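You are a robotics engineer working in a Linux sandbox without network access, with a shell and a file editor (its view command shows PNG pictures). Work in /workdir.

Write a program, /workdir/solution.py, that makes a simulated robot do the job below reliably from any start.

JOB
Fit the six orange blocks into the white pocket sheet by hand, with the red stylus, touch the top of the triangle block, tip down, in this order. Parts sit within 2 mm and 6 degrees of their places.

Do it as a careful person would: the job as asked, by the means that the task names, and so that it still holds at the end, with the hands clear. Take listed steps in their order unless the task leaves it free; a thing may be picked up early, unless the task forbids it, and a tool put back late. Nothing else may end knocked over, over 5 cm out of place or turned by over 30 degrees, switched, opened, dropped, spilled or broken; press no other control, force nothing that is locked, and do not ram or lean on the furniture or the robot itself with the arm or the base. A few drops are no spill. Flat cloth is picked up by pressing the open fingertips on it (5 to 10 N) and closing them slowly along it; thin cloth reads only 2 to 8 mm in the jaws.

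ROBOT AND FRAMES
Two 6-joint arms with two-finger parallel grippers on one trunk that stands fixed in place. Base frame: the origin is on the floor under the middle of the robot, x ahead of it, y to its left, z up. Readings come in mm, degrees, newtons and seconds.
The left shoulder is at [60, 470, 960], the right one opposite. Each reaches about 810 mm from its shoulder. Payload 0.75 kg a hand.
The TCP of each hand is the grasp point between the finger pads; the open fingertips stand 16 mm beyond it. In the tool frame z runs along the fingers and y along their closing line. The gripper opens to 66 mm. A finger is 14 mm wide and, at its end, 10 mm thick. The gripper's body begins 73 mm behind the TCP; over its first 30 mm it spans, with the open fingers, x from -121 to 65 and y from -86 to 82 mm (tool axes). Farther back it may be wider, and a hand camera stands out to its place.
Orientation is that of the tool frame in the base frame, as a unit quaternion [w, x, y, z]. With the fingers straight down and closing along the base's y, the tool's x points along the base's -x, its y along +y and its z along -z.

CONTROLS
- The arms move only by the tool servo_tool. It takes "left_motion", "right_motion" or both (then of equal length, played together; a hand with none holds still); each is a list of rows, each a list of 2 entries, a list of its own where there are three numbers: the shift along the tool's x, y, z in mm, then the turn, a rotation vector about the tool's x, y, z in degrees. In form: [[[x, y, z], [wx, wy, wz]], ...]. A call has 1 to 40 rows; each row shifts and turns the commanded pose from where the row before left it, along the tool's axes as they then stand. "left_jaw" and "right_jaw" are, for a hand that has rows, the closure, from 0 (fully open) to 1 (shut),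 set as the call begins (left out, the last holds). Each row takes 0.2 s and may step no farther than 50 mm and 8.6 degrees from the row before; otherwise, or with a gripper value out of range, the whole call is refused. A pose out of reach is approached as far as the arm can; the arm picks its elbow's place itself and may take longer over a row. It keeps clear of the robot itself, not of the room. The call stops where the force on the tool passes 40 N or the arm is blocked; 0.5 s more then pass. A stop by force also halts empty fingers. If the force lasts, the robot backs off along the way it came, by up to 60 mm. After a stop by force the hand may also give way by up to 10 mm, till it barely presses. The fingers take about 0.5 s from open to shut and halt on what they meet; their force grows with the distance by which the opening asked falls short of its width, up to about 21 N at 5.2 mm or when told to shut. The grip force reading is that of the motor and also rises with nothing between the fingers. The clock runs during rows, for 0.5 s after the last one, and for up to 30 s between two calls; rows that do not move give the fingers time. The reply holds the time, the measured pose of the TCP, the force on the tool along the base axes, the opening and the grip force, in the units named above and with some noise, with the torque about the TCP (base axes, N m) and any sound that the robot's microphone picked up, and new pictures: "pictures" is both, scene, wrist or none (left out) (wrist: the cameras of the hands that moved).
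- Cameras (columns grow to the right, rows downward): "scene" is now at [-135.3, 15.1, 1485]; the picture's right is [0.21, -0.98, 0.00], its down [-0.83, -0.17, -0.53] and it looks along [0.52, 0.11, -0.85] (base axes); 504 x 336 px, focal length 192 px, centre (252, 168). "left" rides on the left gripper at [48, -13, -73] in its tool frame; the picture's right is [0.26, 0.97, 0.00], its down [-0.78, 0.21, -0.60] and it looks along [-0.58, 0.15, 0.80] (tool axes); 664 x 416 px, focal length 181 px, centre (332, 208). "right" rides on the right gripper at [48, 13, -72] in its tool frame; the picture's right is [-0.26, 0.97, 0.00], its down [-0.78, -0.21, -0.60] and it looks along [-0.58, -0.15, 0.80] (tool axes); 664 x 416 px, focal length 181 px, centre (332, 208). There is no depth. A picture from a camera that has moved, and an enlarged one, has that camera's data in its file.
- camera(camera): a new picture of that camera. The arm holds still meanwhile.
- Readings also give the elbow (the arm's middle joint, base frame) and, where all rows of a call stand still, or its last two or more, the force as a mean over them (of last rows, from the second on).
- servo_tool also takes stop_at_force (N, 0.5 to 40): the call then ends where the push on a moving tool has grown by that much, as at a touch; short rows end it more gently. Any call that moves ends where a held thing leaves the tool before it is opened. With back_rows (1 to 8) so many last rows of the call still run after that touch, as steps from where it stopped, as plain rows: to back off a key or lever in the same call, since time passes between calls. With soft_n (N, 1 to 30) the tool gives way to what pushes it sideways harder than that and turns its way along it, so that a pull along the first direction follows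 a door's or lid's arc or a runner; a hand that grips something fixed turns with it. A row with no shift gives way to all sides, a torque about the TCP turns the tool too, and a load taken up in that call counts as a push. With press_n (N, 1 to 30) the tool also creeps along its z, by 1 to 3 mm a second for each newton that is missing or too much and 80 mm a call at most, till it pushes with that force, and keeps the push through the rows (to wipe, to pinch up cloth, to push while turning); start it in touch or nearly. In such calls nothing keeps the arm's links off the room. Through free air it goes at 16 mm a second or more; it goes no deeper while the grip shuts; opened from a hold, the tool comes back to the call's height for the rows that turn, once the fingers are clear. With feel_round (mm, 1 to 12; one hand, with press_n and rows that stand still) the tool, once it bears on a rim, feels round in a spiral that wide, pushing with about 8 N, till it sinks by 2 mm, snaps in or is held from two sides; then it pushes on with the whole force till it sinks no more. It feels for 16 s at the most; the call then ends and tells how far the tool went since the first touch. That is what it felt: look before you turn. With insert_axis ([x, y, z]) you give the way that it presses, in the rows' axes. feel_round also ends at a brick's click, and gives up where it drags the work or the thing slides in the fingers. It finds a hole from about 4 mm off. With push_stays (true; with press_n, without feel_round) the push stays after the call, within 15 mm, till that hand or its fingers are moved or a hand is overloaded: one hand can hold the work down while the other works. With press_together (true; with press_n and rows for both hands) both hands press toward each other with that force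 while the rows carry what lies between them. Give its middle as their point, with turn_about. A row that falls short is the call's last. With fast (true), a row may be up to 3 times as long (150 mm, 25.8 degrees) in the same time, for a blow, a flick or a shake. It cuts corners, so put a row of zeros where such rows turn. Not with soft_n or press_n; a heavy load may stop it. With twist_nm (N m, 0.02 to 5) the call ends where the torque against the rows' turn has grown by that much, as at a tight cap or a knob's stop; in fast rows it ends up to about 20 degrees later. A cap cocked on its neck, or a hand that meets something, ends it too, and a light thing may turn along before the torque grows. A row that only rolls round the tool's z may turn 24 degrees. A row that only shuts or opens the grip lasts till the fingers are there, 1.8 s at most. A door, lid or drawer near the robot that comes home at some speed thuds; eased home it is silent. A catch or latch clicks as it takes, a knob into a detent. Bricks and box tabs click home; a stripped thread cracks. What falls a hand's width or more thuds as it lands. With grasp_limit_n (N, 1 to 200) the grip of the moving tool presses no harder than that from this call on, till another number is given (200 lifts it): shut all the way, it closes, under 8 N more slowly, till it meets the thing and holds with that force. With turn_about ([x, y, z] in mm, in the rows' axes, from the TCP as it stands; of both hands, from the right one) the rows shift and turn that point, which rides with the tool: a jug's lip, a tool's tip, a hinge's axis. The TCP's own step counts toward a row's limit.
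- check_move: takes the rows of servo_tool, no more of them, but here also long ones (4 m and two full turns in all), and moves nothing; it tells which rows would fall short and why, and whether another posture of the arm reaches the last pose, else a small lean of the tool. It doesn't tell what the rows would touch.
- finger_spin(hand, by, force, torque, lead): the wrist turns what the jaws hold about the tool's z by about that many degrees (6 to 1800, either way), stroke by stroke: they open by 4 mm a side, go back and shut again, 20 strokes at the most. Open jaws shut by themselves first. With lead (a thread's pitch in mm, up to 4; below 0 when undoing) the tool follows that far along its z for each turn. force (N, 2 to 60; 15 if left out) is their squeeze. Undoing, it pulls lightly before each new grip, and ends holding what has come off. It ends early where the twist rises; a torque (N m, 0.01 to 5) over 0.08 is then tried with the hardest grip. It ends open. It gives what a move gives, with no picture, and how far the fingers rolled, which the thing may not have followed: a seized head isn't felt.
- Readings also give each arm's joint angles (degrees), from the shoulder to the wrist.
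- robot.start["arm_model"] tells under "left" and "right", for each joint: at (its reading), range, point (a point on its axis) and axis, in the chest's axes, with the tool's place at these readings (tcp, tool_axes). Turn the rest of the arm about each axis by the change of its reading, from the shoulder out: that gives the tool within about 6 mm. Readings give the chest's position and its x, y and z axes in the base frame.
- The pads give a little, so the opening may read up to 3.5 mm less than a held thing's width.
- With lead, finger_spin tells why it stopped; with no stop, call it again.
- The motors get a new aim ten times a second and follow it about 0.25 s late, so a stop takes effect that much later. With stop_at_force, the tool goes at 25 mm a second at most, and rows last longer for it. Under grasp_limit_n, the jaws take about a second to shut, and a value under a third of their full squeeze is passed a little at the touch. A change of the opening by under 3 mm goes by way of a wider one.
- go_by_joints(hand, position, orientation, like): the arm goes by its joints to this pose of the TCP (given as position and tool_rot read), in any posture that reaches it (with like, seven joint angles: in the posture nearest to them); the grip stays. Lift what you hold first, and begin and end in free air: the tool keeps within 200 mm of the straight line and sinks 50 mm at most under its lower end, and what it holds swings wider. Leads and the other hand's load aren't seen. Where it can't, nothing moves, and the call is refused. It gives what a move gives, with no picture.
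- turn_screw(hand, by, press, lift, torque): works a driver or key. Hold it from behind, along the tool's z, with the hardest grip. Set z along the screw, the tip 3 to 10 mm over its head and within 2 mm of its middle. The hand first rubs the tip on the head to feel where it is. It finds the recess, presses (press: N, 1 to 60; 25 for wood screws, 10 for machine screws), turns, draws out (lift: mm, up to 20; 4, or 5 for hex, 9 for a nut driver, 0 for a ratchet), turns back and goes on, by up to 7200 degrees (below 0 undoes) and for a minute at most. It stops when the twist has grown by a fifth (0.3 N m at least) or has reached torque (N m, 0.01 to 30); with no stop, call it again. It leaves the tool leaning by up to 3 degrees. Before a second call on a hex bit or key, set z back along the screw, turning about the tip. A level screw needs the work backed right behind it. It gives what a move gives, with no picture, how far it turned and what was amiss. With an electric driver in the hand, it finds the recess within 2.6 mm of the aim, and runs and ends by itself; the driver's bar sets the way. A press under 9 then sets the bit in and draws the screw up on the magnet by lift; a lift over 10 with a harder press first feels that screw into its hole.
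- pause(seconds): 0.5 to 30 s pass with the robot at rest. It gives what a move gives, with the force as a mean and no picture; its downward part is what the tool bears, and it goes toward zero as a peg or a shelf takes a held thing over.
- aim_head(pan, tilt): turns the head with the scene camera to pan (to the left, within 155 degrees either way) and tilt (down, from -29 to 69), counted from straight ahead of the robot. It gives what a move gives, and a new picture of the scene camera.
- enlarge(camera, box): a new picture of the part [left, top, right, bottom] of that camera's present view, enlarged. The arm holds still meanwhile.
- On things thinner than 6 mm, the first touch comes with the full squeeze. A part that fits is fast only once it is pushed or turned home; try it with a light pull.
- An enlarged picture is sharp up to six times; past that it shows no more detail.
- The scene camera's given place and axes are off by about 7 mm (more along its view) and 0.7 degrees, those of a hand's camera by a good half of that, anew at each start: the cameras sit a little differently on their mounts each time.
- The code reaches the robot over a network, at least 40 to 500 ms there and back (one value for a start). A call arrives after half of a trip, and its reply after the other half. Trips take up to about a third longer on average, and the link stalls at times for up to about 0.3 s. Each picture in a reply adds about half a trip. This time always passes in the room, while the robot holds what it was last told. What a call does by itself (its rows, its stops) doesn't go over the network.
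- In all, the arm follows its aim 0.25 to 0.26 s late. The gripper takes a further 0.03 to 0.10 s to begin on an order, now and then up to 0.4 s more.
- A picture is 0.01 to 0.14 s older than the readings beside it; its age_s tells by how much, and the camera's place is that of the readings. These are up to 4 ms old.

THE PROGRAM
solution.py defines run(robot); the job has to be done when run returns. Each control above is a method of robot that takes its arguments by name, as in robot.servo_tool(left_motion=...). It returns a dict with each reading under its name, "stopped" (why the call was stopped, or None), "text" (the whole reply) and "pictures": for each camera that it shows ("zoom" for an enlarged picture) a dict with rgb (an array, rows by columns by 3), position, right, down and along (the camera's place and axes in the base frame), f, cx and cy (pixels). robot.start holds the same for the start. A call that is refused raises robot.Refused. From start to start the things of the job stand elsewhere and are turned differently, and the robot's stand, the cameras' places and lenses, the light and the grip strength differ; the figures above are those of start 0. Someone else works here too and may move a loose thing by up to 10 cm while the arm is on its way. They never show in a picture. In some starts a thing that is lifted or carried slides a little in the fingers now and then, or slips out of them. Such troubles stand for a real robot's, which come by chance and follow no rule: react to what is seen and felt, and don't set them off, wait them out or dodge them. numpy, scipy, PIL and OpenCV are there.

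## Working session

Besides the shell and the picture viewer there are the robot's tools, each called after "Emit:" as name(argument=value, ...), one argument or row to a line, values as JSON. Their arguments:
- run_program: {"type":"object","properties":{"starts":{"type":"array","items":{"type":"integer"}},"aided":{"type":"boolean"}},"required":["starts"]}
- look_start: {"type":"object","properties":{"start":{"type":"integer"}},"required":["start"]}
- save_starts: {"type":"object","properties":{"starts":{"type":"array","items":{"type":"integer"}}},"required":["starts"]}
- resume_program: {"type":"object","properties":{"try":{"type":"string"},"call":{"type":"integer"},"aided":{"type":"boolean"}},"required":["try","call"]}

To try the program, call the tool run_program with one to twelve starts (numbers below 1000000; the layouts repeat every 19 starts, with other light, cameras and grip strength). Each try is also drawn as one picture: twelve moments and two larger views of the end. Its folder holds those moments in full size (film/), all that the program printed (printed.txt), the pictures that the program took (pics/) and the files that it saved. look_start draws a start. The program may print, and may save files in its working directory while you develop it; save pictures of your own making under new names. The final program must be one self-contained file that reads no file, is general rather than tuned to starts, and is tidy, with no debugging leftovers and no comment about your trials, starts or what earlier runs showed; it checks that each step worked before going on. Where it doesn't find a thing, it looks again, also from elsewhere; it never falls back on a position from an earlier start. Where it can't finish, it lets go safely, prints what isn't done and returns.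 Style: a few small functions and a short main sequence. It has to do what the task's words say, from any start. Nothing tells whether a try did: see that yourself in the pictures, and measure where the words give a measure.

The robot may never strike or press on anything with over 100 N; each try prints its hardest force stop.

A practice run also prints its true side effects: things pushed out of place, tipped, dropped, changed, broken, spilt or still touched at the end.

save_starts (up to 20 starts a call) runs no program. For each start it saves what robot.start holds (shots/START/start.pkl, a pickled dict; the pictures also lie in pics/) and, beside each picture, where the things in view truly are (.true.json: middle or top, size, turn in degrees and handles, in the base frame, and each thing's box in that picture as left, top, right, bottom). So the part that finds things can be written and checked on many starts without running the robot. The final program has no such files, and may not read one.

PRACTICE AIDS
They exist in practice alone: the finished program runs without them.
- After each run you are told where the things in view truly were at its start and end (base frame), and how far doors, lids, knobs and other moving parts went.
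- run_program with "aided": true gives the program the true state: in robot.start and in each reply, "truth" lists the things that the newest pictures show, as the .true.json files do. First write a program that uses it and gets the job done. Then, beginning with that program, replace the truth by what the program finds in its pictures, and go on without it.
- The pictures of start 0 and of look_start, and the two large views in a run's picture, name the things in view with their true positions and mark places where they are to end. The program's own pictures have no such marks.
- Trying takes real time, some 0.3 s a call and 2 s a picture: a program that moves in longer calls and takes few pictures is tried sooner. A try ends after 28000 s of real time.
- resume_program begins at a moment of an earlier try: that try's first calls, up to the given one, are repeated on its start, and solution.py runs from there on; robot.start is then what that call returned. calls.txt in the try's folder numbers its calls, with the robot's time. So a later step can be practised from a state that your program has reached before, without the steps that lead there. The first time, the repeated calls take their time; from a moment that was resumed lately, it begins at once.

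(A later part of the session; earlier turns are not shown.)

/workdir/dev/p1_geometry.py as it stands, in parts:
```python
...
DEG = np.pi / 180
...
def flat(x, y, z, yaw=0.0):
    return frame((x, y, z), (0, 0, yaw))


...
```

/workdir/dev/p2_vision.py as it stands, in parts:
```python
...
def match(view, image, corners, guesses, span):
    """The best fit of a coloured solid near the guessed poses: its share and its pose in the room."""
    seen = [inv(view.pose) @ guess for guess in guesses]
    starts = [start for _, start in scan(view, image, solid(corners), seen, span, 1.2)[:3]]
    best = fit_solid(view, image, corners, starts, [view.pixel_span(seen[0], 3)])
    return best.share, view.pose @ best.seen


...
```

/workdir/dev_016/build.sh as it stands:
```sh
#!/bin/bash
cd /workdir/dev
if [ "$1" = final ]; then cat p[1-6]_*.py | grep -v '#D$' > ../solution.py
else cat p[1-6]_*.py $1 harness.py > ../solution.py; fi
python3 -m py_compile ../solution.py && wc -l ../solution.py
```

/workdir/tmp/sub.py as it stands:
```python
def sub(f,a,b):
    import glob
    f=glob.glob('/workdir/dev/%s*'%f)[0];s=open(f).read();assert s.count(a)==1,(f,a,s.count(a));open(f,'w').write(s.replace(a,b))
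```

```bash
cd /workdir/dev && cat p5_plan.py
```

```text
# ---------------------------------------------------------------- planning

# The gripper's rail, camera, bracket and wrist, as points in the tool frame.
BODY = np.vstack([lattice((-40, 45), (-88, 88), (-100, -73)), lattice((37, 65), (-27, 27), (-86, -60)),
                  lattice((-121, -51), (-26, 26), (-115, -73)), lattice((-35, 35), (-35, 35), (-200, -115), 24)])
MARGINS = (0.5, 2, 3.5, 5, 8, 16)
GRIP_HEIGHT = POCKET_DEPTH + 2.5
# Tilt and roll of the hand in degrees, and how much higher than usual it grips.
EASY_LEANS = [(tilt, 0, 0) for tilt in range(-8, 33, 8)]
BOLD_LEANS = list(itertools.product(range(-16, 49, 8), (0, -12, 12), (0, 2.5)))

# A grasp: the tool's pose in the thing's frame, the thing's width in the jaws, and a cost.
Grasp = namedtuple("Grasp", "arm pose width cost")
# A transfer: take the thing with this grasp and opening, and bring it to this pose.
# If it is relayed, the thing only waits there for another grasp.
Transfer = namedtuple("Transfer", "cost name grasp opening target relayed")


def finger_points(gap):
    backs = np.array([0, 4, 8, 13, 19, 26, 34, 44, 55, 70, 85])
    return np.array([(x, side * (gap / 2 + y), 16 - back) for back in backs for side in (-1, 1)
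                     for x in np.linspace(-3.5 - 0.36 * min(back, 55), 10.5 + 0.42 * min(back, 55), 4)
                     for y in (0, 4 + 0.43 * min(back, 55))])


def obstacles(room, without):
    """Everything to keep clear of: its pose, its outline and its height above the table."""
    things = [(room.sheet, SHEET, SHEET_HEIGHT)] + [(room.case, *part) for part in KEEP_OUT]
    if room.tray is not None:
        things += [(room.tray, TRAY, TRAY_FLOOR)] + [(room.tray, side, TRAY_RIM) for side in TRAY_SIDES]
    if room.stand is not None:
        things.append((room.stand, arc(STAND_RADIUS + 1, 12), STAND_FLOOR))
        things.append((room.stand, arc(TUBE_RADIUS + 1, 12), STAND_FLOOR + TUBE_HEIGHT))
        if without != "stylus":
            things.append((room.stand, arc(BORE_RADIUS + 2, 12), STAND_FLOOR + STYLUS_LENGTH))
    return things + [(pose, SHAPES[name].outline, pose[2, 3] + BLOCK_HEIGHT - room.table)
                     for name, pose in room.blocks().items() if name != without]


class Ground:
    """Height maps of the obstacles, one for each margin by which they are widened."""

    def __init__(self, room, without=None):
        self.origin, self.attempts = np.array([0, -700, room.table]), room.attempts
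        self.lift = 55 if without == "stylus" else 25
        self.maps = {margin: np.zeros((1400, 1000), np.uint8) for margin in MARGINS}
        for pose, outline, height in sorted(obstacles(room, without), key=lambda thing: thing[2]):
            for margin, heights in self.maps.items():
                corners = carry(pose, at_height(grown(outline, margin), 0)) - self.origin
                cv2.fillConvexPoly(heights, np.int32(corners[:, :2].round()), round(height))

    def headroom(self, poses, points, margin):
        """For each pose, the least height of these points above what is under them."""
        x, y, z = np.moveaxis(poses[:, :3, :3] @ points.T + (poses[:, :3, 3] - self.origin)[..., None], 1, 0)
        return (z - self.maps[margin][np.int32(y + 0.5).clip(0, 1399), np.int32(x + 0.5).clip(0, 999)]).min(1)

    def repeats(self, grasp, pose):
        """A cost for grasps like those tried at the same place before, so that others get their turn."""
        gaps = [twist(inv(tool) @ pose @ grasp.pose) for _, arm, tool in self.attempts if arm is grasp.arm]
        return 3 * sum(norm(gap[:3]) < 10 and norm(gap[3:]) < 12 * DEG for gap in gaps)

    def costs(self, grasp, poses, spare):
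        """How awkward a grasp is on a thing at these poses; infinite out of reach or in a clash."""
        tools, arm = np.reshape(poses, (-1, 4, 4)) @ grasp.pose, grasp.arm
        costs = np.full(len(tools), np.inf)
        fine = arm.reaches(tools) & arm.reaches(raised(tools, self.lift))
        if fine.any():
            tools, fingers = tools[fine], finger_points(grasp.width + spare)
            clashes = np.array([self.headroom(tools, fingers, margin) < 0.7 for margin in MARGINS[:4]])
            _, _, elbow, _, bend, spin = arm.posture(tools).T / DEG
            awkward = ((35 - elbow).clip(0) / 8) ** 2 + ((28 - bend).clip(0) / 8) ** 2 + abs(spin) / 200
            blocked = clashes[0] | (self.headroom(tools, BODY, 8) < 8)
            costs[fine] = np.where(blocked, np.inf, grasp.cost + awkward + 1.5 * clashes.sum(0))
        return costs


def block_grasps(name, arms, leans):
    """Grasps along each grip line, with the hand tilted about that line and rolled across it."""
    shape, grasps = SHAPES[name], []
    lines = [(angle, 0) for angle in shape.firm_grips] + [(angle, 6) for angle in shape.corner_grips]
    for (angle, cost), flip in itertools.product(lines, (-90, 90)):
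        turn = flat(0, 0, 0, (angle + flip) * DEG)
        x, y, _ = carry(inv(turn), at_height(shape.outline, 0)).T
        contacts = x[y > y.max() - 0.1], x[y < y.min() + 0.1]
        middle = (max(map(min, contacts)) + min(map(max, contacts))) / 2
        for arm, (tilt, roll, higher) in itertools.product(arms, leans):
            height = GRIP_HEIGHT + higher + 7 * abs(np.sin(tilt * DEG))
            tips = frame((middle, (y.max() + y.min()) / 2, height), (roll * DEG, 0, 0))
            pose = turn @ tips @ pointing(tilt * DEG) @ frame(-FINGER_TIP)
            grasps.append(Grasp(arm, pose, np.ptp(y), cost + higher + (tilt / 16) ** 2 + abs(roll) / 2))
    return grasps


def stylus_grasps(room, ground):
    """Grasps at many angles to the stylus: from the side that is easiest now, and from above as it lies."""
    spins, grasps = turned(np.eye(4), 60), []
    standing = upright(room.stylus)
    tilts, best = (range(24, 77, 4), 36) if standing else (range(56, 129, 4), 80)
    for arm, tilt, height in itertools.product(room.arms, tilts, (48, 60, 72, 84)):
        depth = 8 if standing else min(4, (5.2 - 7 * abs(np.cos(tilt * DEG))) / np.sin(tilt * DEG))
        pose = frame((0, 0, height)) @ pointing(tilt * DEG) @ frame([0, 0, depth] - FINGER_TIP)
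        grasp = Grasp(arm, pose, STYLUS_WIDTH, ((tilt - best) / 24) ** 2 + abs(height - 74) / 30)
        spin = spins[ground.costs(grasp, room.stylus @ spins, 14).argmin()]
        grasps += [grasp, grasp._replace(pose=spin @ pose)]
    return grasps


def taking(ground, grasp, pose):
    """The cost of taking a thing with this grasp, and the opening to do it with."""
    cost, spare = min((ground.costs(grasp, pose, spare)[0] + extra, spare) for spare, extra in ((14, 0), (7, 2)))
    return cost + ground.repeats(grasp, pose), grasp.width + spare


def easiest(ground, grasp, poses, extra=0):
    """The least cost of setting a thing down at one of these poses, and that pose."""
    costs = ground.costs(grasp, poses, 10) + extra
    return costs.min(), poses[costs.argmin()]


def finishing(room, ground, name, grasp):
    """The cost of doing with a held thing what the job asks, and the pose to bring it to."""
    if name != "stylus":
        return easiest(ground, grasp, turned(room.pocket(name), SHAPES[name].folds))
    tops, slants = turned(raised(room.pocket("triangle"), BLOCK_HEIGHT), 60), np.array([0, 12, -12])
    tops = np.vstack([tops @ frame(turn=slant * DEG * grasp.pose[:3, 1]) for slant in slants])
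    cost, target = easiest(ground, grasp, tops, np.repeat(abs(slants) / 2, 60))
    return cost + easiest(ground, grasp, turned(room.stand, 60))[0], target


def turned(pose, count):
    return np.array([pose @ flat(0, 0, 0, 2 * np.pi * k / count) for k in range(count)])


def free_spots(room, ground, name):
    """Poses on the tray and on the sheet's margins where a thing can wait."""
    spots = [room.sheet @ flat(x, y, 0) for x in (-35, 35) for y in (-78, 78)]
    if room.tray is not None:
        spots += [room.tray @ frame(point) for point in lattice((-64, 64), (-39, 39), (TRAY_FLOOR,) * 2, 40)]
    spots = np.vstack([turned(spot, 18) for spot in spots])
    outline, rest = (rectangle(STYLUS_LENGTH, 40), LYING) if name == "stylus" else (SHAPES[name].outline, np.eye(4))
    return spots[ground.headroom(spots, around(at_height(outline, 0), 4)[0], 8) > -2] @ rest


def cheapest(options):
    return min((option for option in options if option and option.cost < np.inf),
               key=lambda option: option.cost, default=None)


def transfers(room, name, leans, relayed):
    """Ways to finish with a thing, or to bring it to a spot from where a second grasp can do that."""
    ground, pose = Ground(room, name), room.loose.get(name, room.stylus)
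    grasps = stylus_grasps(room, ground) if name == "stylus" else block_grasps(name, room.arms, leans)
    if relayed:
        spots = free_spots(room, ground, name)
        if not len(spots):
            return
        finals = [(finishing(room, ground, name, grasp)[0], grasp) for grasp in grasps]
        limit = min(cost for cost, _ in finals) + 4
        onward = np.min([cost + ground.costs(grasp, spots, 14) for cost, grasp in finals if cost <= limit], axis=0)
        onward += norm((spots - room.sheet)[:, :2, 3], axis=1) / 500
        onward += 4 * (1 + sum(attempt[0] == name for attempt in room.attempts))
    for grasp in grasps:
        cost, opening = taking(ground, grasp, pose)
        if cost < np.inf:
            rest, target = easiest(ground, grasp, spots, onward) if relayed else finishing(room, ground, name, grasp)
            yield Transfer(cost + rest, name, grasp, opening, target, relayed)


def plan(room):
    """The easiest next transfer; relays and bold grasps are weighed only while nothing is easy."""
    names, best = list(room.loose), None
    stages = [(EASY_LEANS, False, 6), (EASY_LEANS, True, 16), (BOLD_LEANS, False, 16), (BOLD_LEANS, True, np.inf)]
    if len(room.seated) == len(SHAPES) and room.stylus is not None:
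        names, stages = ["stylus"], stages[:1 if upright(room.stylus) else 2]
    for leans, relayed, enough in stages:
        best = cheapest([option for name in names for option in transfers(room, name, leans, relayed)] + [best])
        if best and best.cost < enough:
            break
    if best is None:
        raise Trouble("nothing that is left can be seen and reached")
    return best
```

```bash
cd /workdir/dev && cat p6_skills.py
```

```text
# ---------------------------------------------------------------- moving and looking

def travel(arm, goal, ground):
    """Rise, cross and sink to a pose, going no higher than it takes to clear everything."""
    last = arm.posture(goal)
    way = np.array([arm.tool(between(arm.joints, last, share)) for share in np.linspace(0, 1, 60)])
    lack = 11 - ground.headroom(way, np.vstack([BODY, finger_points(arm.gap), arm.load]), 16)
    level = (way[:, 2, 3] + lack)[lack > 0].max(initial=0)
    for pose in (arm.tool(), goal):
        if pose[2, 3] < level - 1:
            arm.move(raised(pose, level - pose[2, 3]))
    arm.move(goal)


def parking(arm):
    return frame(arm.shoulder + [250, 0, 70]) @ pointing(0)


def park(room, arm):
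    travel(arm, parking(arm), Ground(room))
    arm.anchor()


def viewpoint(room, arm, place, height, turn):
    """A pose in reach from which the hand's camera sees a place on the table."""
    way = (place - arm.shoulder)[:2]
    x, y = arm.shoulder[:2] + way * min(1 - 60 / norm(way), 590 / norm(way))
    return flat(x, y, room.table + height, np.arctan2(way[1], way[0]) + turn * DEG) @ pointing(15 * DEG)


def see_fingertips(arm):
    """Find where the camera sits on the hand, from the fingertips before a light ground."""
    view = arm.look(carry(arm.tool(), FINGER_TIP + at_height(rectangle(60, arm.gap + 50), -10)))
    view.hidden[:] = 0
    model = fingers_model(arm.gap)
    guesses = [inv(arm.eye()) @ frame(FINGER_TIP + [0, 0, z]) for z in range(-12, 13, 2)]
    starts = [seen for _, seen in scan(view, relief(view, 25), model, guesses, 14, 0.5)[:2]]
    return arm.calibrate(view, model, lambda errors: inv(arm.eye(errors)) @ frame(FINGER_TIP), starts, 0.5)


def see_sheet(room, arm, span=15):
    """Correct the arm's errors by the sheet, which is searched for within the span."""
    view = arm.look(carry(room.sheet, at_height(grown(SHEET, 5 + span / 2), 0)))
    view.hide_colour(np.minimum(view.orange, view.red))
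    guesses = [inv(view.pose) @ room.sheet @ flat(0, 0, z * span / 4, yaw * DEG)
               for yaw in np.arange(-span / 5, span / 5 + 1, 1.5) for z in (-1, 0, 1)]
    starts = [None] + [seen for _, seen in scan(view, relief(view, 10), sheet_sketch, guesses, span, 2.0)[:2]]

    def seen_with(errors):
        return inv(arm.tool(errors=errors) @ arm.eye(errors)) @ room.sheet
    return arm.calibrate(view, sheet_model, seen_with, starts, 0.65)


def see_block(arm, name, pose, span):
    """Where a block that is expected near this pose lies, by the hand's camera."""
    view = arm.look(ball(raised(pose, 9)[:3, 3], 32 + span))
    guesses = [pose @ flat(0, 0, 0, yaw * DEG) for yaw in range(-12, 13, 4)]
    share, found = match(view, view.orange, block_corners(name), guesses, span)
    log("  see %s %.2f" % (name, share), (found - pose)[:3, 3], twist(inv(pose) @ found)[3:] / DEG)  #D
    draw(view, solid(block_corners(name)), inv(view.pose) @ found, "blk")  #D
    if share < 0.6 or abs((found - pose)[2, 3]) > 7:
        raise Trouble(f"the {name} block is not where it was seen")
    return found


def see_stand(arm, pose, span):
    """Where the stand is, by the hand's camera; if that does not make it out, the expected pose."""
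    view = arm.look(np.vstack([ball(pose[:3, 3], 40 + span), ball(arm.tool()[:3, 3], 5)]))
    view.hide_colour(view.red)
    share, found = search(view, view.light, stand_model, pose, span, signed=False)
    log("  see stand %.2f" % share, (found - pose)[:3, 3])  #D
    draw(view, stand_model, inv(view.pose) @ found, "stand")  #D
    return found if share > 0.55 else pose


def see_stylus(arm, pose, span):
    """Where the stylus stands or lies, by the hand's camera."""
    view = arm.look(np.vstack([ball(end, 15 + span) for end in carry(pose, [(0, 0, 10), (0, 0, 95)])]))
    share, found = search(view, view.red, solid(stylus_corners(upright(pose))), pose, span)
    log("  see stylus %.2f" % share, (found - pose)[:3, 3], twist(inv(pose) @ found)[3:] / DEG)  #D
    draw(view, solid(stylus_corners(upright(pose))), inv(view.pose) @ found, "sty")  #D
    if share < 0.45:
        raise Trouble("the stylus is not where it was seen")
    return found


def see_held(room, arm, name):
    """Find the thing between the fingers anew, since it may have slid."""
    corners = stylus_corners() if name == "stylus" else block_corners(name)
    view = arm.look(np.vstack([ball(point, 12) for point in carry(arm.tool() @ arm.held(), corners)]))
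    for other, pose in room.blocks().items():
        if name not in (other, "stylus"):
            view.hide(pose, block_corners(other))
    image = view.red if name == "stylus" else view.orange
    starts = [inv(view.pose) @ raised(view.pose @ arm.in_view, -slide) for slide in (0, 4, 8)]
    best = fit_solid(view, image, corners, starts, (8, 40))
    log("  held %s %.2f gap %.1f" % (name, best.share, arm.gap), twist(inv(arm.in_view) @ best.seen) / [1, 1, 1, DEG, DEG, DEG])  #D
    draw(view, solid(corners), best.seen, "held")  #D
    if best.share < 0.55 or arm.gap < 6:
        raise Trouble(f"the {name} is not in the fingers")
    arm.hold(arm.eye() @ best.seen, corners)


def learn_errors(room, arm):
    """Learn the errors of the arm and of its camera's mount."""
    arm.grip(44)
    fingertips = sheets = 0
    for height, turn in ((170, 0), (150, 25), (150, -25), (190, 10), (140, -10)):
        travel(arm, viewpoint(room, arm, room.sheet[:3, 3], height, turn), Ground(room))
        fingertips += see_fingertips(arm)
        sheets += see_sheet(room, arm, 60)
        if min(fingertips, sheets) >= 2:
            break
    park(room, arm)
    log("errors", arm.errors[:6] / DEG, arm.errors[6:12], arm.errors[12:] / DEG)  #D
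    if not (fingertips and sheets):
        raise Trouble(f"the {arm.side} hand's camera does not make out its fingers and the sheet")


def look_out(room, place, height):
    """Search round a place with the camera of the nearer hand."""
    log("LOOKOUT", place)  #D
    arm = min(room.arms, key=lambda arm: norm(arm.shoulder - place))
    arm.grip(FULL_GAP)
    travel(arm, viewpoint(room, arm, place, height, 0), Ground(room))
    see_sheet(room, arm, 30)
    room.find_things(arm, arm.look())
    park(room, arm)


def look_round(room):
    """Survey the table with the head; look with the hands for what that does not show well."""
    room.survey()
    if room.stylus is not None and not upright(room.stylus):
        middle, room.stylus = carry(room.stylus, [0, 0, STYLUS_LENGTH / 2]), None
        tried(room, look_out, room, middle, 150)
    for y in (-100, 100, -350, 350):
        if not room.all_seen():
            tried(room, look_out, room, np.array([400, y, room.table]), 220)


# ---------------------------------------------------------------- handling

def close_on(arm, grasp, pose, corners):
    """Sink from just above a thing and grip it."""
    goal = pose @ grasp.pose
    arm.sink(goal)
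    short = (arm.tool() - goal)[2, 3]
    log("  sunk", (arm.tool() - goal)[:3, 3])  #D
    if short > 2:
        arm.sink(raised(goal, 0.5 - short))
        log("  sunk", (arm.tool() - goal)[:3, 3])  #D
    if (arm.tool() - goal)[2, 3] > 3.5:
        raise Trouble("the fingers landed on something")
    arm.grip(0)
    log("  gripped gap %.1f of %.1f" % (arm.gap, grasp.width), (arm.tool() - goal)[:3, 3])  #D
    if not -6 < arm.gap - grasp.width < 3:
        raise Trouble("the fingers did not close as planned")
    arm.hold(inv(arm.tool()) @ pose, corners)
    arm.origin = arm.joints, arm.held()


def origin(arm):
    """The pose that the held thing was taken from."""
    joints, held = arm.origin
    return arm.tool(joints) @ held


def let_go(arm, grasp):
    arm.grip(max(arm.gap + 4, grasp.width + 10))
    arm.hold(None)
    arm.move(raised(arm.tool(), 30), 10)


def bring(room, arm, name, target, height):
    travel(arm, raised(target, height) @ inv(arm.held()), Ground(room, name))


def hover(room, arm, name, target, height, within):
    """Hold the thing just over its place, by where it now lies in the fingers."""
    see_held(room, arm, name)
    arm.settle(raised(target, height) @ inv(arm.held()), within)


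def hover_on_sheet(room, arm, name, target, height, within):
    if not (see_sheet(room, arm) or see_sheet(room, arm, 30)):
        raise Trouble("the sheet is not where it was seen")
    hover(room, arm, name, target, height, within)


def press(arm, target, depth):
    """Aim the held thing so far below its place; give how high above that place it comes to rest."""
    arm.sink(raised(target, -depth) @ inv(arm.held()))
    log("  pressed", depth, twist(inv(target) @ arm.tool() @ arm.held()) / [1, 1, 1, DEG, DEG, DEG])  #D
    return (arm.tool() @ arm.held() - target)[2, 3]


def take_block(room, transfer):
    name, grasp = transfer.name, transfer.grasp
    arm, pose = grasp.arm, room.loose[name]
    arm.grip(transfer.opening)
    travel(arm, raised(pose @ grasp.pose, 35), Ground(room))
    for span, within in ((18, 4), (5, 2)):
        pose = see_block(arm, name, pose, span)
        arm.settle(raised(pose @ grasp.pose, 14), within)
    close_on(arm, grasp, pose, block_corners(name))
    see_held(room, arm, name)


def insert(room, arm, name, target):
    """Press the block into its pocket; where it stays on the rim, lift it and aim anew."""
    bring(room, arm, name, target, 28)
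    hover_on_sheet(room, arm, name, target, POCKET_DEPTH + 6, 3)
    for _ in range(6):
        hover_on_sheet(room, arm, name, target, POCKET_DEPTH + 3.5, 1.0)
        if press(arm, target, 2.5) < 3:
            return
        arm.move(raised(target, POCKET_DEPTH + 7) @ inv(arm.held()), 5)
    raise Trouble(f"the {name} block does not go into its pocket")


def take_stylus(room, transfer):
    grasp, arm, pose = transfer.grasp, transfer.grasp.arm, room.stylus
    arm.grip(transfer.opening)
    travel(arm, raised(pose @ grasp.pose, 60), Ground(room))
    for span, height, within in ((18, 50, 3), (5, 12, 1.5)):
        pose = see_stylus(arm, pose, span)
        arm.settle(raised(pose @ grasp.pose, height), within)
    close_on(arm, grasp, pose, stylus_corners())
    arm.move(raised(arm.tool(), TUBE_HEIGHT + 18), 5)
    see_held(room, arm, "stylus")
    arm.origin = arm.origin[0], arm.held()


def touch(room, arm, target):
    """Set the tip of the stylus on the triangle block: the arm stays behind its aim once it is there."""
    bring(room, arm, "stylus", target, 25)
    hover_on_sheet(room, arm, "stylus", target, 8, 2.5)
    for depth in (7, 10, 13):
        if press(arm, target, depth) + depth > 5:
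            room.robot.pause(seconds=1)
            return
    raise Trouble("the stylus met nothing")


def put_back(room, arm, pose):
    """Set the stylus into the bore of its stand; where it stays on the rim, lift it and aim anew."""
    bring(room, arm, "stylus", pose, TUBE_HEIGHT + 25)
    pose = see_stand(arm, pose, 8)
    hover(room, arm, "stylus", pose, TUBE_HEIGHT + 14, 2.5)
    for shift in [(0, 0), *arc(4, 6)]:
        target = see_stand(arm, flat(*shift, 0) @ pose, 4)
        hover(room, arm, "stylus", target, TUBE_HEIGHT + 6, 1.5)
        if press(arm, raised(target, TUBE_HEIGHT - 12), 0) < 6 and press(arm, target, 2) < 15:
            return
        arm.move(raised(target, TUBE_HEIGHT + 14) @ inv(arm.held()), 5)
    raise Trouble("the stylus does not go into its stand")


def use_stylus(room, grasp, target):
    if not room.touched:
        touch(room, grasp.arm, target)
        room.touched = True
    _, home = easiest(Ground(room, "stylus"), grasp, turned(room.stand, 60))
    put_back(room, grasp.arm, origin(grasp.arm) if upright(room.stylus) else home)


def set_down(room, arm, name, target):
    bring(room, arm, name, target, 28)
    see_sheet(room, arm)
    hover(room, arm, name, target, 8, 2.5)
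    press(arm, target, 3)


def carry_out(room, transfer):
    name, arm, target = transfer.name, transfer.grasp.arm, transfer.target
    (take_stylus if name == "stylus" else take_block)(room, transfer)
    if transfer.relayed:
        set_down(room, arm, name, target)
    elif name == "stylus":
        use_stylus(room, transfer.grasp, target)
    else:
        insert(room, arm, name, target)
    if name != "stylus":
        room.loose[name] = target


def take_back(room, arm, name):
    """Set a thing that is still in the fingers down where it was taken from."""
    if len(arm.load) and arm.gap > 6:
        clear = TUBE_HEIGHT + 15 if name == "stylus" else 15
        bring(room, arm, name, origin(arm), clear + 10)
        arm.settle(raised(origin(arm), clear) @ inv(arm.held()), 2)
        press(arm, origin(arm), 1)


def tried(room, action, *arguments):
    """Whether a step went through; if not, say why."""
    try:
        action(*arguments)
    except (Trouble, room.robot.Refused) as trouble:
        log("TROUBLE", trouble)  #D
        print("Trouble:", trouble)
        return False
    return True


# ---------------------------------------------------------------- the job

def get_ready(room):
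    for arm in room.arms:
        arm.move(parking(arm))
    room.survey()
    for arm in room.arms:
        learn_errors(room, arm)


def next_step(room):
    """Move the next block or, once all sit, use the stylus; end with the hand empty and parked."""
    transfer = plan(room)
    arm, pose = transfer.grasp.arm, room.loose.get(transfer.name, room.stylus)
    log("PLAN", transfer.name, arm.side, "cost %.1f tilt %.0f" % (transfer.cost, np.arccos(-transfer.grasp.pose[2, 2]) / DEG), transfer.target[:3, 3], "relay" * transfer.relayed)  #D
    room.attempts.append((transfer.name, arm, pose @ transfer.grasp.pose))
    if not tried(room, carry_out, room, transfer):
        tried(room, take_back, room, arm, transfer.name)
    tried(room, let_go, arm, transfer.grasp)
    tried(room, park, room, arm)


def run(robot):
    room = Room(robot, [Arm(robot, side) for side in ("left", "right")])
    try:
        get_ready(room)
        look_round(room)
        while room.undone() and len(room.attempts) < 30:
            next_step(room)
            look_round(room)
    except (Trouble, robot.Refused) as trouble:
        print("Stopped:", trouble)
    print("Not done: " + ", ".join(room.undone()) if room.undone() else "Done.")
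```

```bash
cd /workdir/tmp && cat sub.py && cat ../dev/harness.py ../dev/t_drop.py ../dev/mk_drop.sh ../dev/replay.py && cat st.py && python3 - <<'E'
from sub import sub
sub('p6', '''    guesses = [pose @ flat(0, 0, 0, yaw * DEG) for yaw in range(-12, 13, 4)]
    share, found = match(view, view.orange''', '''    guesses = [pose @ flat(0, 0, z * span / 3, yaw * DEG) for yaw in range(-12, 13, 4) for z in range(3)]
    share, found = match(view, view.orange''')
sub('p6', "    if share < 0.6 or abs((found - pose)[2, 3]) > 7:", "    if share < 0.6:")
E
cd /workdir && dev/build.sh
```

```text
def sub(f,a,b):
    import glob
    f=glob.glob('/workdir/dev/%s*'%f)[0];s=open(f).read();assert s.count(a)==1,(f,a,s.count(a));open(f,'w').write(s.replace(a,b))
# development only: logging, recording and drawing
import pickle as _pk, time as _time, os as _os
np.set_printoptions(precision=2, suppress=True, linewidth=200)
_calls = []
DRAW = False
def log(*a):
    if DRAW: print("[%d]" % len(_calls), *a)
    else:
        with open("log.txt", "a") as f: print("[%d]" % len(_calls), *a, file=f)
def draw(view, model, seen, tag):
    if not DRAW: return
    _pk.dump((len(_calls), seen, view.pose, view.hidden), open("/workdir/tmp/draw/%03d_%s.pkl" % (len(_calls), tag), "wb"))
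    im = np.uint8(np.clip(np.exp(view.light / 130) - 60, 0, 255))
    im = np.dstack([im, im, np.uint8(np.clip(im - view.orange * .5 - view.red, 0, 255))])
    im[view.hidden > 0, 0] = np.maximum(im[view.hidden > 0, 0], 90)
    im = cv2.resize(im, None, fx=2, fy=2, interpolation=cv2.INTER_CUBIC)
    for u in view.pixels(seen, model(seen)[0]).clip(-999, 9999): cv2.circle(im, tuple(np.int32((u * 2 + .5) * 8)), 10, (0, 255, 0), -1, cv2.LINE_AA, 3)
    cv2.imwrite("/workdir/tmp/draw/%03d_%s.png" % (len(_calls), tag), im)
class _Recorder:
    def __init__(s, robot):
        s._r = robot; s.start = robot.start; s.Refused = robot.Refused; s.truth = None
        if s.start["time_s"] > 1 and not getattr(robot, "replay", False) is True:
            base = _pk.load(open("/workdir/runs/017_start2/calls.pkl", "rb"))[0]
            s.start = {"arm_model": base["arm_model"], **s.start, **robot.pause(seconds=0.5)}
            s.start["pictures"] = {c: robot.camera(camera=c)["pictures"][c] for c in ("scene", "left", "right")}
        global _start; _start = s.start
    def __getattr__(s, name):
        def call(**k):
            r = getattr(s._r, name)(**k)
            if r.get("truth"): s.truth = r["truth"]
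            rec = dict(r); rec["pictures"] = {c: {**p, "rgb": cv2.imencode(".png", p["rgb"])[1]} for c, p in r.get("pictures", {}).items()}
            _calls.append((name, k, rec))
            if r.get("stopped"): log("STOPPED", r["stopped"])
            return r
        return call
_run = run
def run(robot):
    t = _time.time()
    try: _run(_Recorder(robot))
    finally:
        print("real time %.0f s, calls %d, pictures %d" % (_time.time() - t, len(_calls), sum(len(c[2]["pictures"]) for c in _calls)))
        if not getattr(robot, "replay", False) is True: _pk.dump((_start, _calls), open("calls.pkl", "wb"))

# practice only: let the stylus fall now and then, to try the recovery
_touch, _put_back = touch, put_back
_rng = np.random.default_rng(SEED)
def _fall(room, arm):
    arm.grip(40); room.robot.pause(seconds=3)
    arm.hold(None)
    raise Trouble("let fall for practice")
def touch(room, arm, target):
    kind = DROPS.pop(0) if DROPS else None
    if kind == "over":
        bring(room, arm, "stylus", target, 25)
        arm.settle(flat(*_rng.normal(size=2) * 3, _rng.uniform(8, 22)) @ target @ inv(arm.held()), 3)
        _fall(room, arm)
    if kind == "way":
        arm.move(arm.tool(between(arm.joints, arm.posture(raised(target, 50) @ inv(arm.held())), _rng.uniform(.25, .8))))
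        _fall(room, arm)
    _touch(room, arm, target)
def put_back(room, arm, pose):
    _put_back(room, arm, pose)
    if DROPS: room.touched = False
#!/bin/bash
# mk_drop.sh SEED 'python list of drops' [file]
cd /workdir/dev; (echo; echo "SEED, DROPS = $1, $2"; cat ${3:-t_drop.py}) > t_tmp.py; ./build.sh t_tmp.py
import sys,pickle,cv2,os,glob,shutil
sys.path.insert(0,'/workdir');import solution as S
run=glob.glob('/workdir/runs/%s*'%sys.argv[1])[0]
start,calls=pickle.load(open(run+'/calls.pkl','rb'))
class R:
    replay=True;Refused=type('Refused',(Exception,),{})
    def __init__(s):s.start=start;s.i=0
    def __getattr__(s,name):
        def call(**k):
            if s.i>=len(calls) or calls[s.i][0]!=name: print('replay diverges at',s.i,name);os._exit(0)
            r=dict(calls[s.i][2]);s.i+=1
            r['pictures']={c:{**p,'rgb':cv2.imdecode(p['rgb'],1)} for c,p in r['pictures'].items()};return r
        return call
shutil.rmtree('/workdir/tmp/draw',True);os.makedirs('/workdir/tmp/draw');S.DRAW=True
S.run(R())
import sys,glob,re
for d in sorted(glob.glob('/workdir/runs/%s*'%sys.argv[1])):
    print(d.split('/')[-1],end=': ');out=''
    for l in open(d+'/log.txt'):
        if 'PLAN' in l:w=l.split();out+=' |%s %s%s'%(w[2][:4],w[3][0],w[7])
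        m=re.search(r'pressed (\S+) \[ *(\S+) +(\S+) +(\S+)',l)
        if m and m[1]!='3':out+=' (%.1f %.1f %.1f)'%tuple(map(float,m.groups()[1:]))
        if 'TROUBLE' in l:out+=' !'+l.split()[0]+' '.join(l.split()[2:9])
        if 'LOOKOUT' in l:out+=' LOOK'
    print(out)
1392 ../solution.py
```

Emit:
run_program(
  starts=[3,6,7,10],
)

```text
start 3: the program ran to its end; ended at 553 s after 352 calls; force stops 0; side effects: none; picture: runs/021_start3/film.png
truly, at the start (base frame, mm): square block middle [418.0, -111.0, 763.0], turned -85.0 degrees; triangle block middle [274.0, -245.0, 759.0], turned 153.0 degrees; semicircle block middle [343.0, -61.0, 763.0], turned -164.0 degrees; pentagon block middle [422.0, -47.0, 763.0], turned -96.0 degrees; diamond block middle [348.0, -110.0, 763.0], turned -7.0 degrees; trapezoid block middle [369.0, -229.0, 759.0], turned -41.0 degrees; red stylus middle [503.0, -24.0, 808.0], turned -84.0 degrees; pocket sheet middle [405.0, 145.0, 756.0], turned -90.0 degrees; block tray middle [383.0, -110.0, 754.0], turned -91.0 degrees; carrying handle middle [569.0, 115.0, 789.0], turned to -0.0 degrees (shut 0.0, open 90.0); stylus stand middle [504.0, -24.0, 772.0], turned -84.0 degrees; right latch lever middle [571.0, -45.0, 822.0], turned to -0.0 degrees (shut 0.0, open 110.0); power switch middle [573.0, -123.0, 805.0], turned to 12.0 degrees (shut -12.0, open 12.0); left latch lever middle [571.0, 275.0, 822.0], turned to -0.0 degrees (shut 0.0, open 110.0); stop button rim middle [639.0, -146.0, 854.0], turned to -0.0 degrees (shut 0.0, open 50.0); emergency stop button middle [639.0, -146.0, 854.0], slid to -0.0 (shut 0.0, open 4.0)
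truly, at the end (base frame, mm): square block middle [372.0, 214.0, 765.0], turned -123.0 degrees; triangle block middle [443.0, 138.0, 765.0], turned 174.0 degrees; semicircle block middle [444.0, 72.0, 765.0], turned -128.0 degrees; pentagon block middle [373.0, 75.0, 765.0], turned -70.0 degrees; diamond block middle [444.0, 213.0, 765.0], turned -38.0 degrees; trapezoid block middle [372.0, 144.0, 765.0], turned -62.0 degrees; red stylus middle [507.0, -26.0, 808.0], turned -88.0 degrees; left latch lever middle [571.0, 275.0, 822.0], turned to -0.0 degrees (shut 0.0, open 110.0); left latch loop middle [571.0, 275.0, 809.0], turned to 0.0 degrees (shut 0.0, open 170.0); touch pointer middle [585.0, -575.0, 755.0], turned -90.0 degrees; save key middle [636.0, -421.0, 776.0], slid to -0.0 (shut 0.0, open 3.0); calibrate key middle [636.0, -387.0, 776.0], slid to -0.0 (shut 0.0, open 3.0); teach key middle [636.0, -353.0, 776.0], slid to -0.0 (shut 0.0, open 3.0); memory stick middle [644.0, -473.0, 754.0], turned -82.0 degrees; pocket sheet middle [407.0, 144.0, 756.0], turned -90.0 degrees; capture key middle [636.0, -319.0, 776.0], slid to -0.0 (shut 0.0, open 3.0)
truly, parts that move: carrying handle turns from 0 (shut) to 90 (open) degrees: -0 at the start, -0 to -0 on the way, -0 at the end; right latch lever turns from 0 (shut) to 110 (open) degrees: -0 at the start, -0 to -0 on the way, -0 at the end; power switch turns from -12 (shut) to 12 (open) degrees: 12 at the start, 12 to 12 on the way, 12 at the end; left latch lever turns from 0 (shut) to 110 (open) degrees: -0 at the start, -0 to -0 on the way, -0 at the end; stop button rim turns from 0 (shut) to 50 (open) degrees: -0 at the start, -0 to -0 on the way, -0 at the end; emergency stop button slides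 from 0 (shut) to 4 (open) mm: -0 at the start, -0 to -0 on the way, -0 at the end; left latch loop turns from 0 (shut) to 170 (open) degrees: 0 at the start, 0 to 0 on the way, 0 at the end; save key slides from 0 (shut) to 3 (open) mm: -0 at the start, -0 to -0 on the way, -0 at the end
Done.
real time 850 s, calls 352, pictures 136

start 6: the program ran to its end; ended at 551 s after 340 calls; force stops 0; side effects: none; picture: runs/021_start6/film.png
truly, at the start (base frame, mm): square block middle [451.0, -95.0, 763.0], turned -108.0 degrees; triangle block middle [405.0, -157.0, 763.0], turned -99.0 degrees; semicircle block middle [403.0, -28.0, 763.0], turned -79.0 degrees; pentagon block middle [473.0, -30.0, 763.0], turned -96.0 degrees; diamond block middle [338.0, -69.0, 759.0], turned -129.0 degrees; trapezoid block middle [528.0, -239.0, 759.0], turned -143.0 degrees; red stylus middle [579.0, -82.0, 808.0], turned -88.0 degrees; block tray middle [435.0, -93.0, 754.0], turned -91.0 degrees; pocket sheet middle [455.0, 145.0, 756.0], turned -90.0 degrees; power switch middle [623.0, -123.0, 805.0], turned to 12.0 degrees (shut -12.0, open 12.0); right latch lever middle [621.0, -45.0, 822.0], turned to -0.0 degrees (shut 0.0, open 110.0); stylus stand middle [579.0, -82.0, 772.0], turned -88.0 degrees; right latch loop middle [621.0, -45.0, 809.0], turned to 0.0 degrees (shut 0.0, open 170.0); stop button rim middle [689.0, -146.0, 854.0], turned to -0.0 degrees (shut 0.0, open 50.0); emergency stop button middle [689.0, -146.0, 854.0], slid to -0.0 (shut 0.0, open 4.0); carrying handle middle [619.0, 115.0, 789.0], turned to -0.0 degrees (shut 0.0, open 90.0)
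truly, at the end (base frame, mm): square block middle [420.0, 215.0, 765.0], turned -33.0 degrees; triangle block middle [497.0, 147.0, 765.0], turned -66.0 degrees; semicircle block middle [493.0, 74.0, 765.0], turned -128.0 degrees; pentagon block middle [422.0, 75.0, 765.0], turned -69.0 degrees; diamond block middle [492.0, 215.0, 765.0], turned 142.0 degrees; trapezoid block middle [420.0, 145.0, 765.0], turned -62.0 degrees; red stylus middle [578.0, -81.0, 808.0], turned -86.0 degrees; left latch lever middle [621.0, 275.0, 822.0], turned to -0.0 degrees (shut 0.0, open 110.0); touch pointer middle [635.0, -575.0, 755.0], turned -90.0 degrees
truly, parts that move: power switch turns from -12 (shut) to 12 (open) degrees: 12 at the start, 12 to 12 on the way, 12 at the end; right latch lever turns from 0 (shut) to 110 (open) degrees: -0 at the start, -0 to -0 on the way, -0 at the end; right latch loop turns from 0 (shut) to 170 (open) degrees: 0 at the start, 0 to 0 on the way, 0 at the end; stop button rim turns from 0 (shut) to 50 (open) degrees: -0 at the start, -0 to -0 on the way, -0 at the end; emergency stop button slides from 0 (shut) to 4 (open) mm: -0 at the start, -0 to -0 on the way, -0 at the end; carrying handle turns from 0 (shut) to 90 (open) degrees: -0 at the start, -0 to -0 on the way, -0 at the end; left latch lever turns from 0 (shut) to 110 (open) degrees: -0 at the start, -0 to -0 on the way, -0 at the end; left latch loop turns from 0 (shut) to 170 (open) degrees: 0 at the start, 0 to 0 on the way, 0 at the end
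Trouble: the left arm does not reach there
Done.
real time 830 s, calls 340, pictures 136

start 7: the program ran to its end; ended at 445 s after 283 calls; force stops 0; side effects: none; picture: runs/021_start7/film.png
truly, at the start (base frame, mm): square block middle [415.0, -45.0, 763.0], turned -84.0 degrees; triangle block middle [273.0, -14.0, 759.0], turned 29.0 degrees; semicircle block middle [346.0, 19.0, 763.0], turned -78.0 degrees; pentagon block middle [417.0, 19.0, 763.0], turned -95.0 degrees; diamond block middle [345.0, -45.0, 763.0], turned -6.0 degrees; trapezoid block middle [403.0, -213.0, 759.0], turned -138.0 degrees; red stylus middle [524.0, -29.0, 808.0], turned -90.0 degrees; block tray middle [380.0, -45.0, 754.0], turned -90.0 degrees; power switch middle [573.0, -73.0, 805.0], turned to 12.0 degrees (shut -12.0, open 12.0); pocket sheet middle [405.0, 195.0, 756.0], turned -90.0 degrees; stop button rim middle [639.0, -96.0, 854.0], turned to -0.0 degrees (shut 0.0, open 50.0); emergency stop button middle [639.0, -96.0, 854.0], slid to -0.0 (shut 0.0, open 4.0); stylus stand middle [524.0, -29.0, 772.0], turned -90.0 degrees; right latch lever middle [571.0, 5.0, 822.0], turned to -0.0 degrees (shut 0.0, open 110.0); keypad cord middle [632.0, -200.0, 760.0]; capture key middle [636.0, -269.0, 776.0], slid to -0.0 (shut 0.0, open 3.0)
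truly, at the end (base frame, mm): square block middle [369.0, 265.0, 765.0], turned -123.0 degrees; triangle block middle [437.0, 199.0, 765.0], turned 55.0 degrees; semicircle block middle [444.0, 125.0, 765.0], turned -128.0 degrees; pentagon block middle [372.0, 125.0, 765.0], turned -69.0 degrees; diamond block middle [441.0, 265.0, 765.0], turned -37.0 degrees; trapezoid block middle [370.0, 194.0, 765.0], turned -62.0 degrees; red stylus middle [525.0, -28.0, 808.0], turned -90.0 degrees; left latch lever middle [571.0, 325.0, 822.0], turned to -0.0 degrees (shut 0.0, open 110.0); left latch loop middle [571.0, 325.0, 809.0], turned to 0.0 degrees (shut 0.0, open 170.0); touch pointer middle [585.0, -525.0, 755.0], turned -90.0 degrees; pocket sheet middle [406.0, 195.0, 756.0], turned -89.0 degrees; save key middle [636.0, -371.0, 776.0], slid to -0.0 (shut 0.0, open 3.0); memory stick middle [644.0, -423.0, 754.0], turned -82.0 degrees
truly, parts that move: power switch turns from -12 (shut) to 12 (open) degrees: 12 at the start, 12 to 12 on the way, 12 at the end; stop button rim turns from 0 (shut) to 50 (open) degrees: -0 at the start, -0 to -0 on the way, -0 at the end; emergency stop button slides from 0 (shut) to 4 (open) mm: -0 at the start, -0 to -0 on the way, -0 at the end; right latch lever turns from 0 (shut) to 110 (open) degrees: -0 at the start, -0 to -0 on the way, -0 at the end; capture key slides from 0 (shut) to 3 (open) mm: -0 at the start, -0 to -0 on the way, -0 at the end; left latch lever turns from 0 (shut) to 110 (open) degrees: -0 at the start, -0 to -0 on the way, -0 at the end; left latch loop turns from 0 (shut) to 170 (open) degrees: 0 at the start, 0 to 0 on the way, 0 at the end; save key slides from 0 (shut) to 3 (open) mm: -0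 at the start, -0 to -0 on the way, -0 at the end
Done.
real time 686 s, calls 283, pictures 117

start 10: the program ran to its end; ended at 509 s after 294 calls; force stops 0; side effects: none; picture: runs/021_start10/film.png
truly, at the start (base frame, mm): square block middle [343.0, -83.0, 763.0], turned -82.0 degrees; triangle block middle [266.0, -272.0, 759.0], turned 46.0 degrees; semicircle block middle [272.0, -22.0, 763.0], turned -76.0 degrees; pentagon block middle [342.0, -19.0, 763.0], turned -93.0 degrees; diamond block middle [253.0, -137.0, 763.0], turned 79.0 degrees; trapezoid block middle [432.0, -195.0, 759.0], turned 128.0 degrees; red stylus middle [478.0, -82.0, 808.0], turned -93.0 degrees; stop button rim middle [589.0, -146.0, 854.0], turned to -0.0 degrees (shut 0.0, open 50.0); power switch middle [523.0, -123.0, 805.0], turned to 12.0 degrees (shut -12.0, open 12.0); pocket sheet middle [355.0, 145.0, 756.0], turned -90.0 degrees; capture key middle [586.0, -319.0, 776.0], slid to -0.0 (shut 0.0, open 3.0); carrying handle middle [519.0, 115.0, 789.0], turned to -0.0 degrees (shut 0.0, open 90.0); teach key middle [586.0, -353.0, 776.0], slid to -0.0 (shut 0.0, open 3.0); keypad cord middle [582.0, -250.0, 760.0]; right latch lever middle [521.0, -45.0, 822.0], turned to -0.0 degrees (shut 0.0, open 110.0); calibrate key middle [586.0, -387.0, 776.0], slid to -0.0 (shut 0.0, open 3.0)
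truly, at the end (base frame, mm): square block middle [318.0, 218.0, 765.0], turned -34.0 degrees; triangle block middle [383.0, 152.0, 765.0], turned 54.0 degrees; semicircle block middle [389.0, 76.0, 765.0], turned -129.0 degrees; pentagon block middle [318.0, 79.0, 765.0], turned -70.0 degrees; diamond block middle [389.0, 218.0, 765.0], turned 142.0 degrees; trapezoid block middle [316.0, 149.0, 765.0], turned -63.0 degrees; red stylus middle [480.0, -83.0, 808.0], turned -98.0 degrees; left latch lever middle [521.0, 275.0, 822.0], turned to -0.0 degrees (shut 0.0, open 110.0); touch pointer middle [535.0, -575.0, 755.0], turned -90.0 degrees; save key middle [586.0, -421.0, 776.0], slid to -0.0 (shut 0.0, open 3.0); calibrate key middle [586.0, -387.0, 776.0], slid to -0.0 (shut 0.0, open 3.0); teach key middle [586.0, -353.0, 776.0], slid to -0.0 (shut 0.0, open 3.0); memory stick middle [594.0, -473.0, 754.0], turned -82.0 degrees; capture key middle [586.0, -319.0, 776.0], slid to -0.0 (shut 0.0, open 3.0); vision keypad middle [600.0, -370.0, 762.0], turned -90.0 degrees; pocket sheet middle [353.0, 148.0, 756.0], turned -91.0 degrees
truly, parts that move: stop button rim turns from 0 (shut) to 50 (open) degrees: -0 at the start, -0 to -0 on the way, -0 at the end; power switch turns from -12 (shut) to 12 (open) degrees: 12 at the start, 12 to 12 on the way, 12 at the end; capture key slides from 0 (shut) to 3 (open) mm: -0 at the start, -0 to -0 on the way, -0 at the end; carrying handle turns from 0 (shut) to 90 (open) degrees: -0 at the start, -0 to -0 on the way, -0 at the end; teach key slides from 0 (shut) to 3 (open) mm: -0 at the start, -0 to -0 on the way, -0 at the end; right latch lever turns from 0 (shut) to 110 (open) degrees: -0 at the start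, -0 to -0 on the way, -0 at the end; calibrate key slides from 0 (shut) to 3 (open) mm: -0 at the start, -0 to -0 on the way, -0 at the end; right latch loop turns from 0 (shut) to 170 (open) degrees: 0 at the start, 0 to 0 on the way, 0 at the end
Trouble: the square block is not where it was seen
Done.
real time 753 s, calls 294, pictures 128
```

```bash
cd /workdir/tmp && python3 st.py 021; grep -h -B8 -A3 TROUBLE ../runs/021_start6/log.txt | cut -c1-170
```

```text
021_start10:  |pent l0 (0.3 -0.1 -1.1) |semi l0 (-1.0 0.4 -0.6) |diam l16 (-0.4 -0.3 -1.5) |squa l16 ![121]the square block is not where it |squa l0 (0.8 -0.5 -0.9) |tria r0 |tria l0 (0.9 0.4 -1.1) |trap r0 |trap l0 (-1.3 0.4 -0.9) |styl l36 (0.1 -2.0 -2.2) (1.9 -4.2 -2.4) (-0.2 1.2 -2.8) (0.5 -0.1 0.6)
021_start3:  |pent r16 (1.0 0.6 -0.8) |diam l24 (-2.5 0.3 4.4) (-2.4 0.2 4.2) (0.9 -0.1 -0.3) |semi r24 (-0.9 -0.3 -0.8) |tria r0 |tria l8 (0.3 0.4 -0.8) |squa r0 |squa l8 (-0.2 -0.2 -0.5) LOOK |trap r16 LOOK |trap l0 (-0.5 0.2 3.8) (-1.1 -0.2 -0.3) LOOK |styl l32 (1.8 -2.0 -0.7) (0.3 -0.1 0.6) (0.3 -1.0 1.1)
021_start6:  |semi l8 (-0.4 0.5 5.2) (-0.1 -0.7 2.5) |pent l16 (-0.2 -0.2 -0.9) |tria r0 |tria l8 (0.1 0.2 -1.2) |diam l8 ![155]the left arm does not reach there |squa r0 |squa l8 (-0.7 0.5 -0.5) |diam l16 (0.5 -0.8 -0.9) |trap r0 |trap l8 (0.1 0.8 -0.8) |styl r52 (0.8 1.1 -0.2) (0.6 -0.9 -0.3) (0.4 0.7 0.9)
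021_start7:  |pent l0 (0.1 -0.5 -0.9) |tria l0 (0.6 -0.8 -1.3) |semi l0 (0.8 1.0 -0.7) |diam l8 (1.2 0.1 -0.5) |trap r0 |trap l0 (0.2 0.6 -0.9) |squa r0 |squa l0 (0.6 -0.5 -0.6) |styl l36 (1.1 -0.8 -1.3) (0.9 0.5 2.4) (0.5 0.9 0.6)
[149]   tray 1.50 [439.34 -94.25 750.23]
[151]   square 1.00 [454.92 -97.11 753.47] yaw 72.8 lean 0.1 next 0.38
[151]   trapezoid 0.97 [ 532.29 -241.16  749.  ] yaw -141.9 lean 0.0 next 0.7
[151]   diamond 0.95 [341.85 -71.35 748.84] yaw 50.9 lean 0.1 next 0.49
[152]   stylus 0.96 [580.94 -83.31 758.61] [-0.  0.  1.]
[152] survey: sheet [457.76 142.36 762.23] -89.82 seated ['pentagon', 'semicircle', 'triangle'] loose ['diamond', 'square', 'trapezoid']
[152] PLAN diamond left cost 5.5 tilt 8 [493.54 212.47 756.23] 
[155]   see diamond 0.77 [ 2.54 -3.47  3.74] [-0.16 -0.    0.14]
[155] TROUBLE the left arm does not reach there
[161] sheet share 0.99
[161]   sits? semicircle share 0.97 xy 0.2 z -0.4
[161]   sits? pentagon share 0.94 xy 0.4 z 0.0
```

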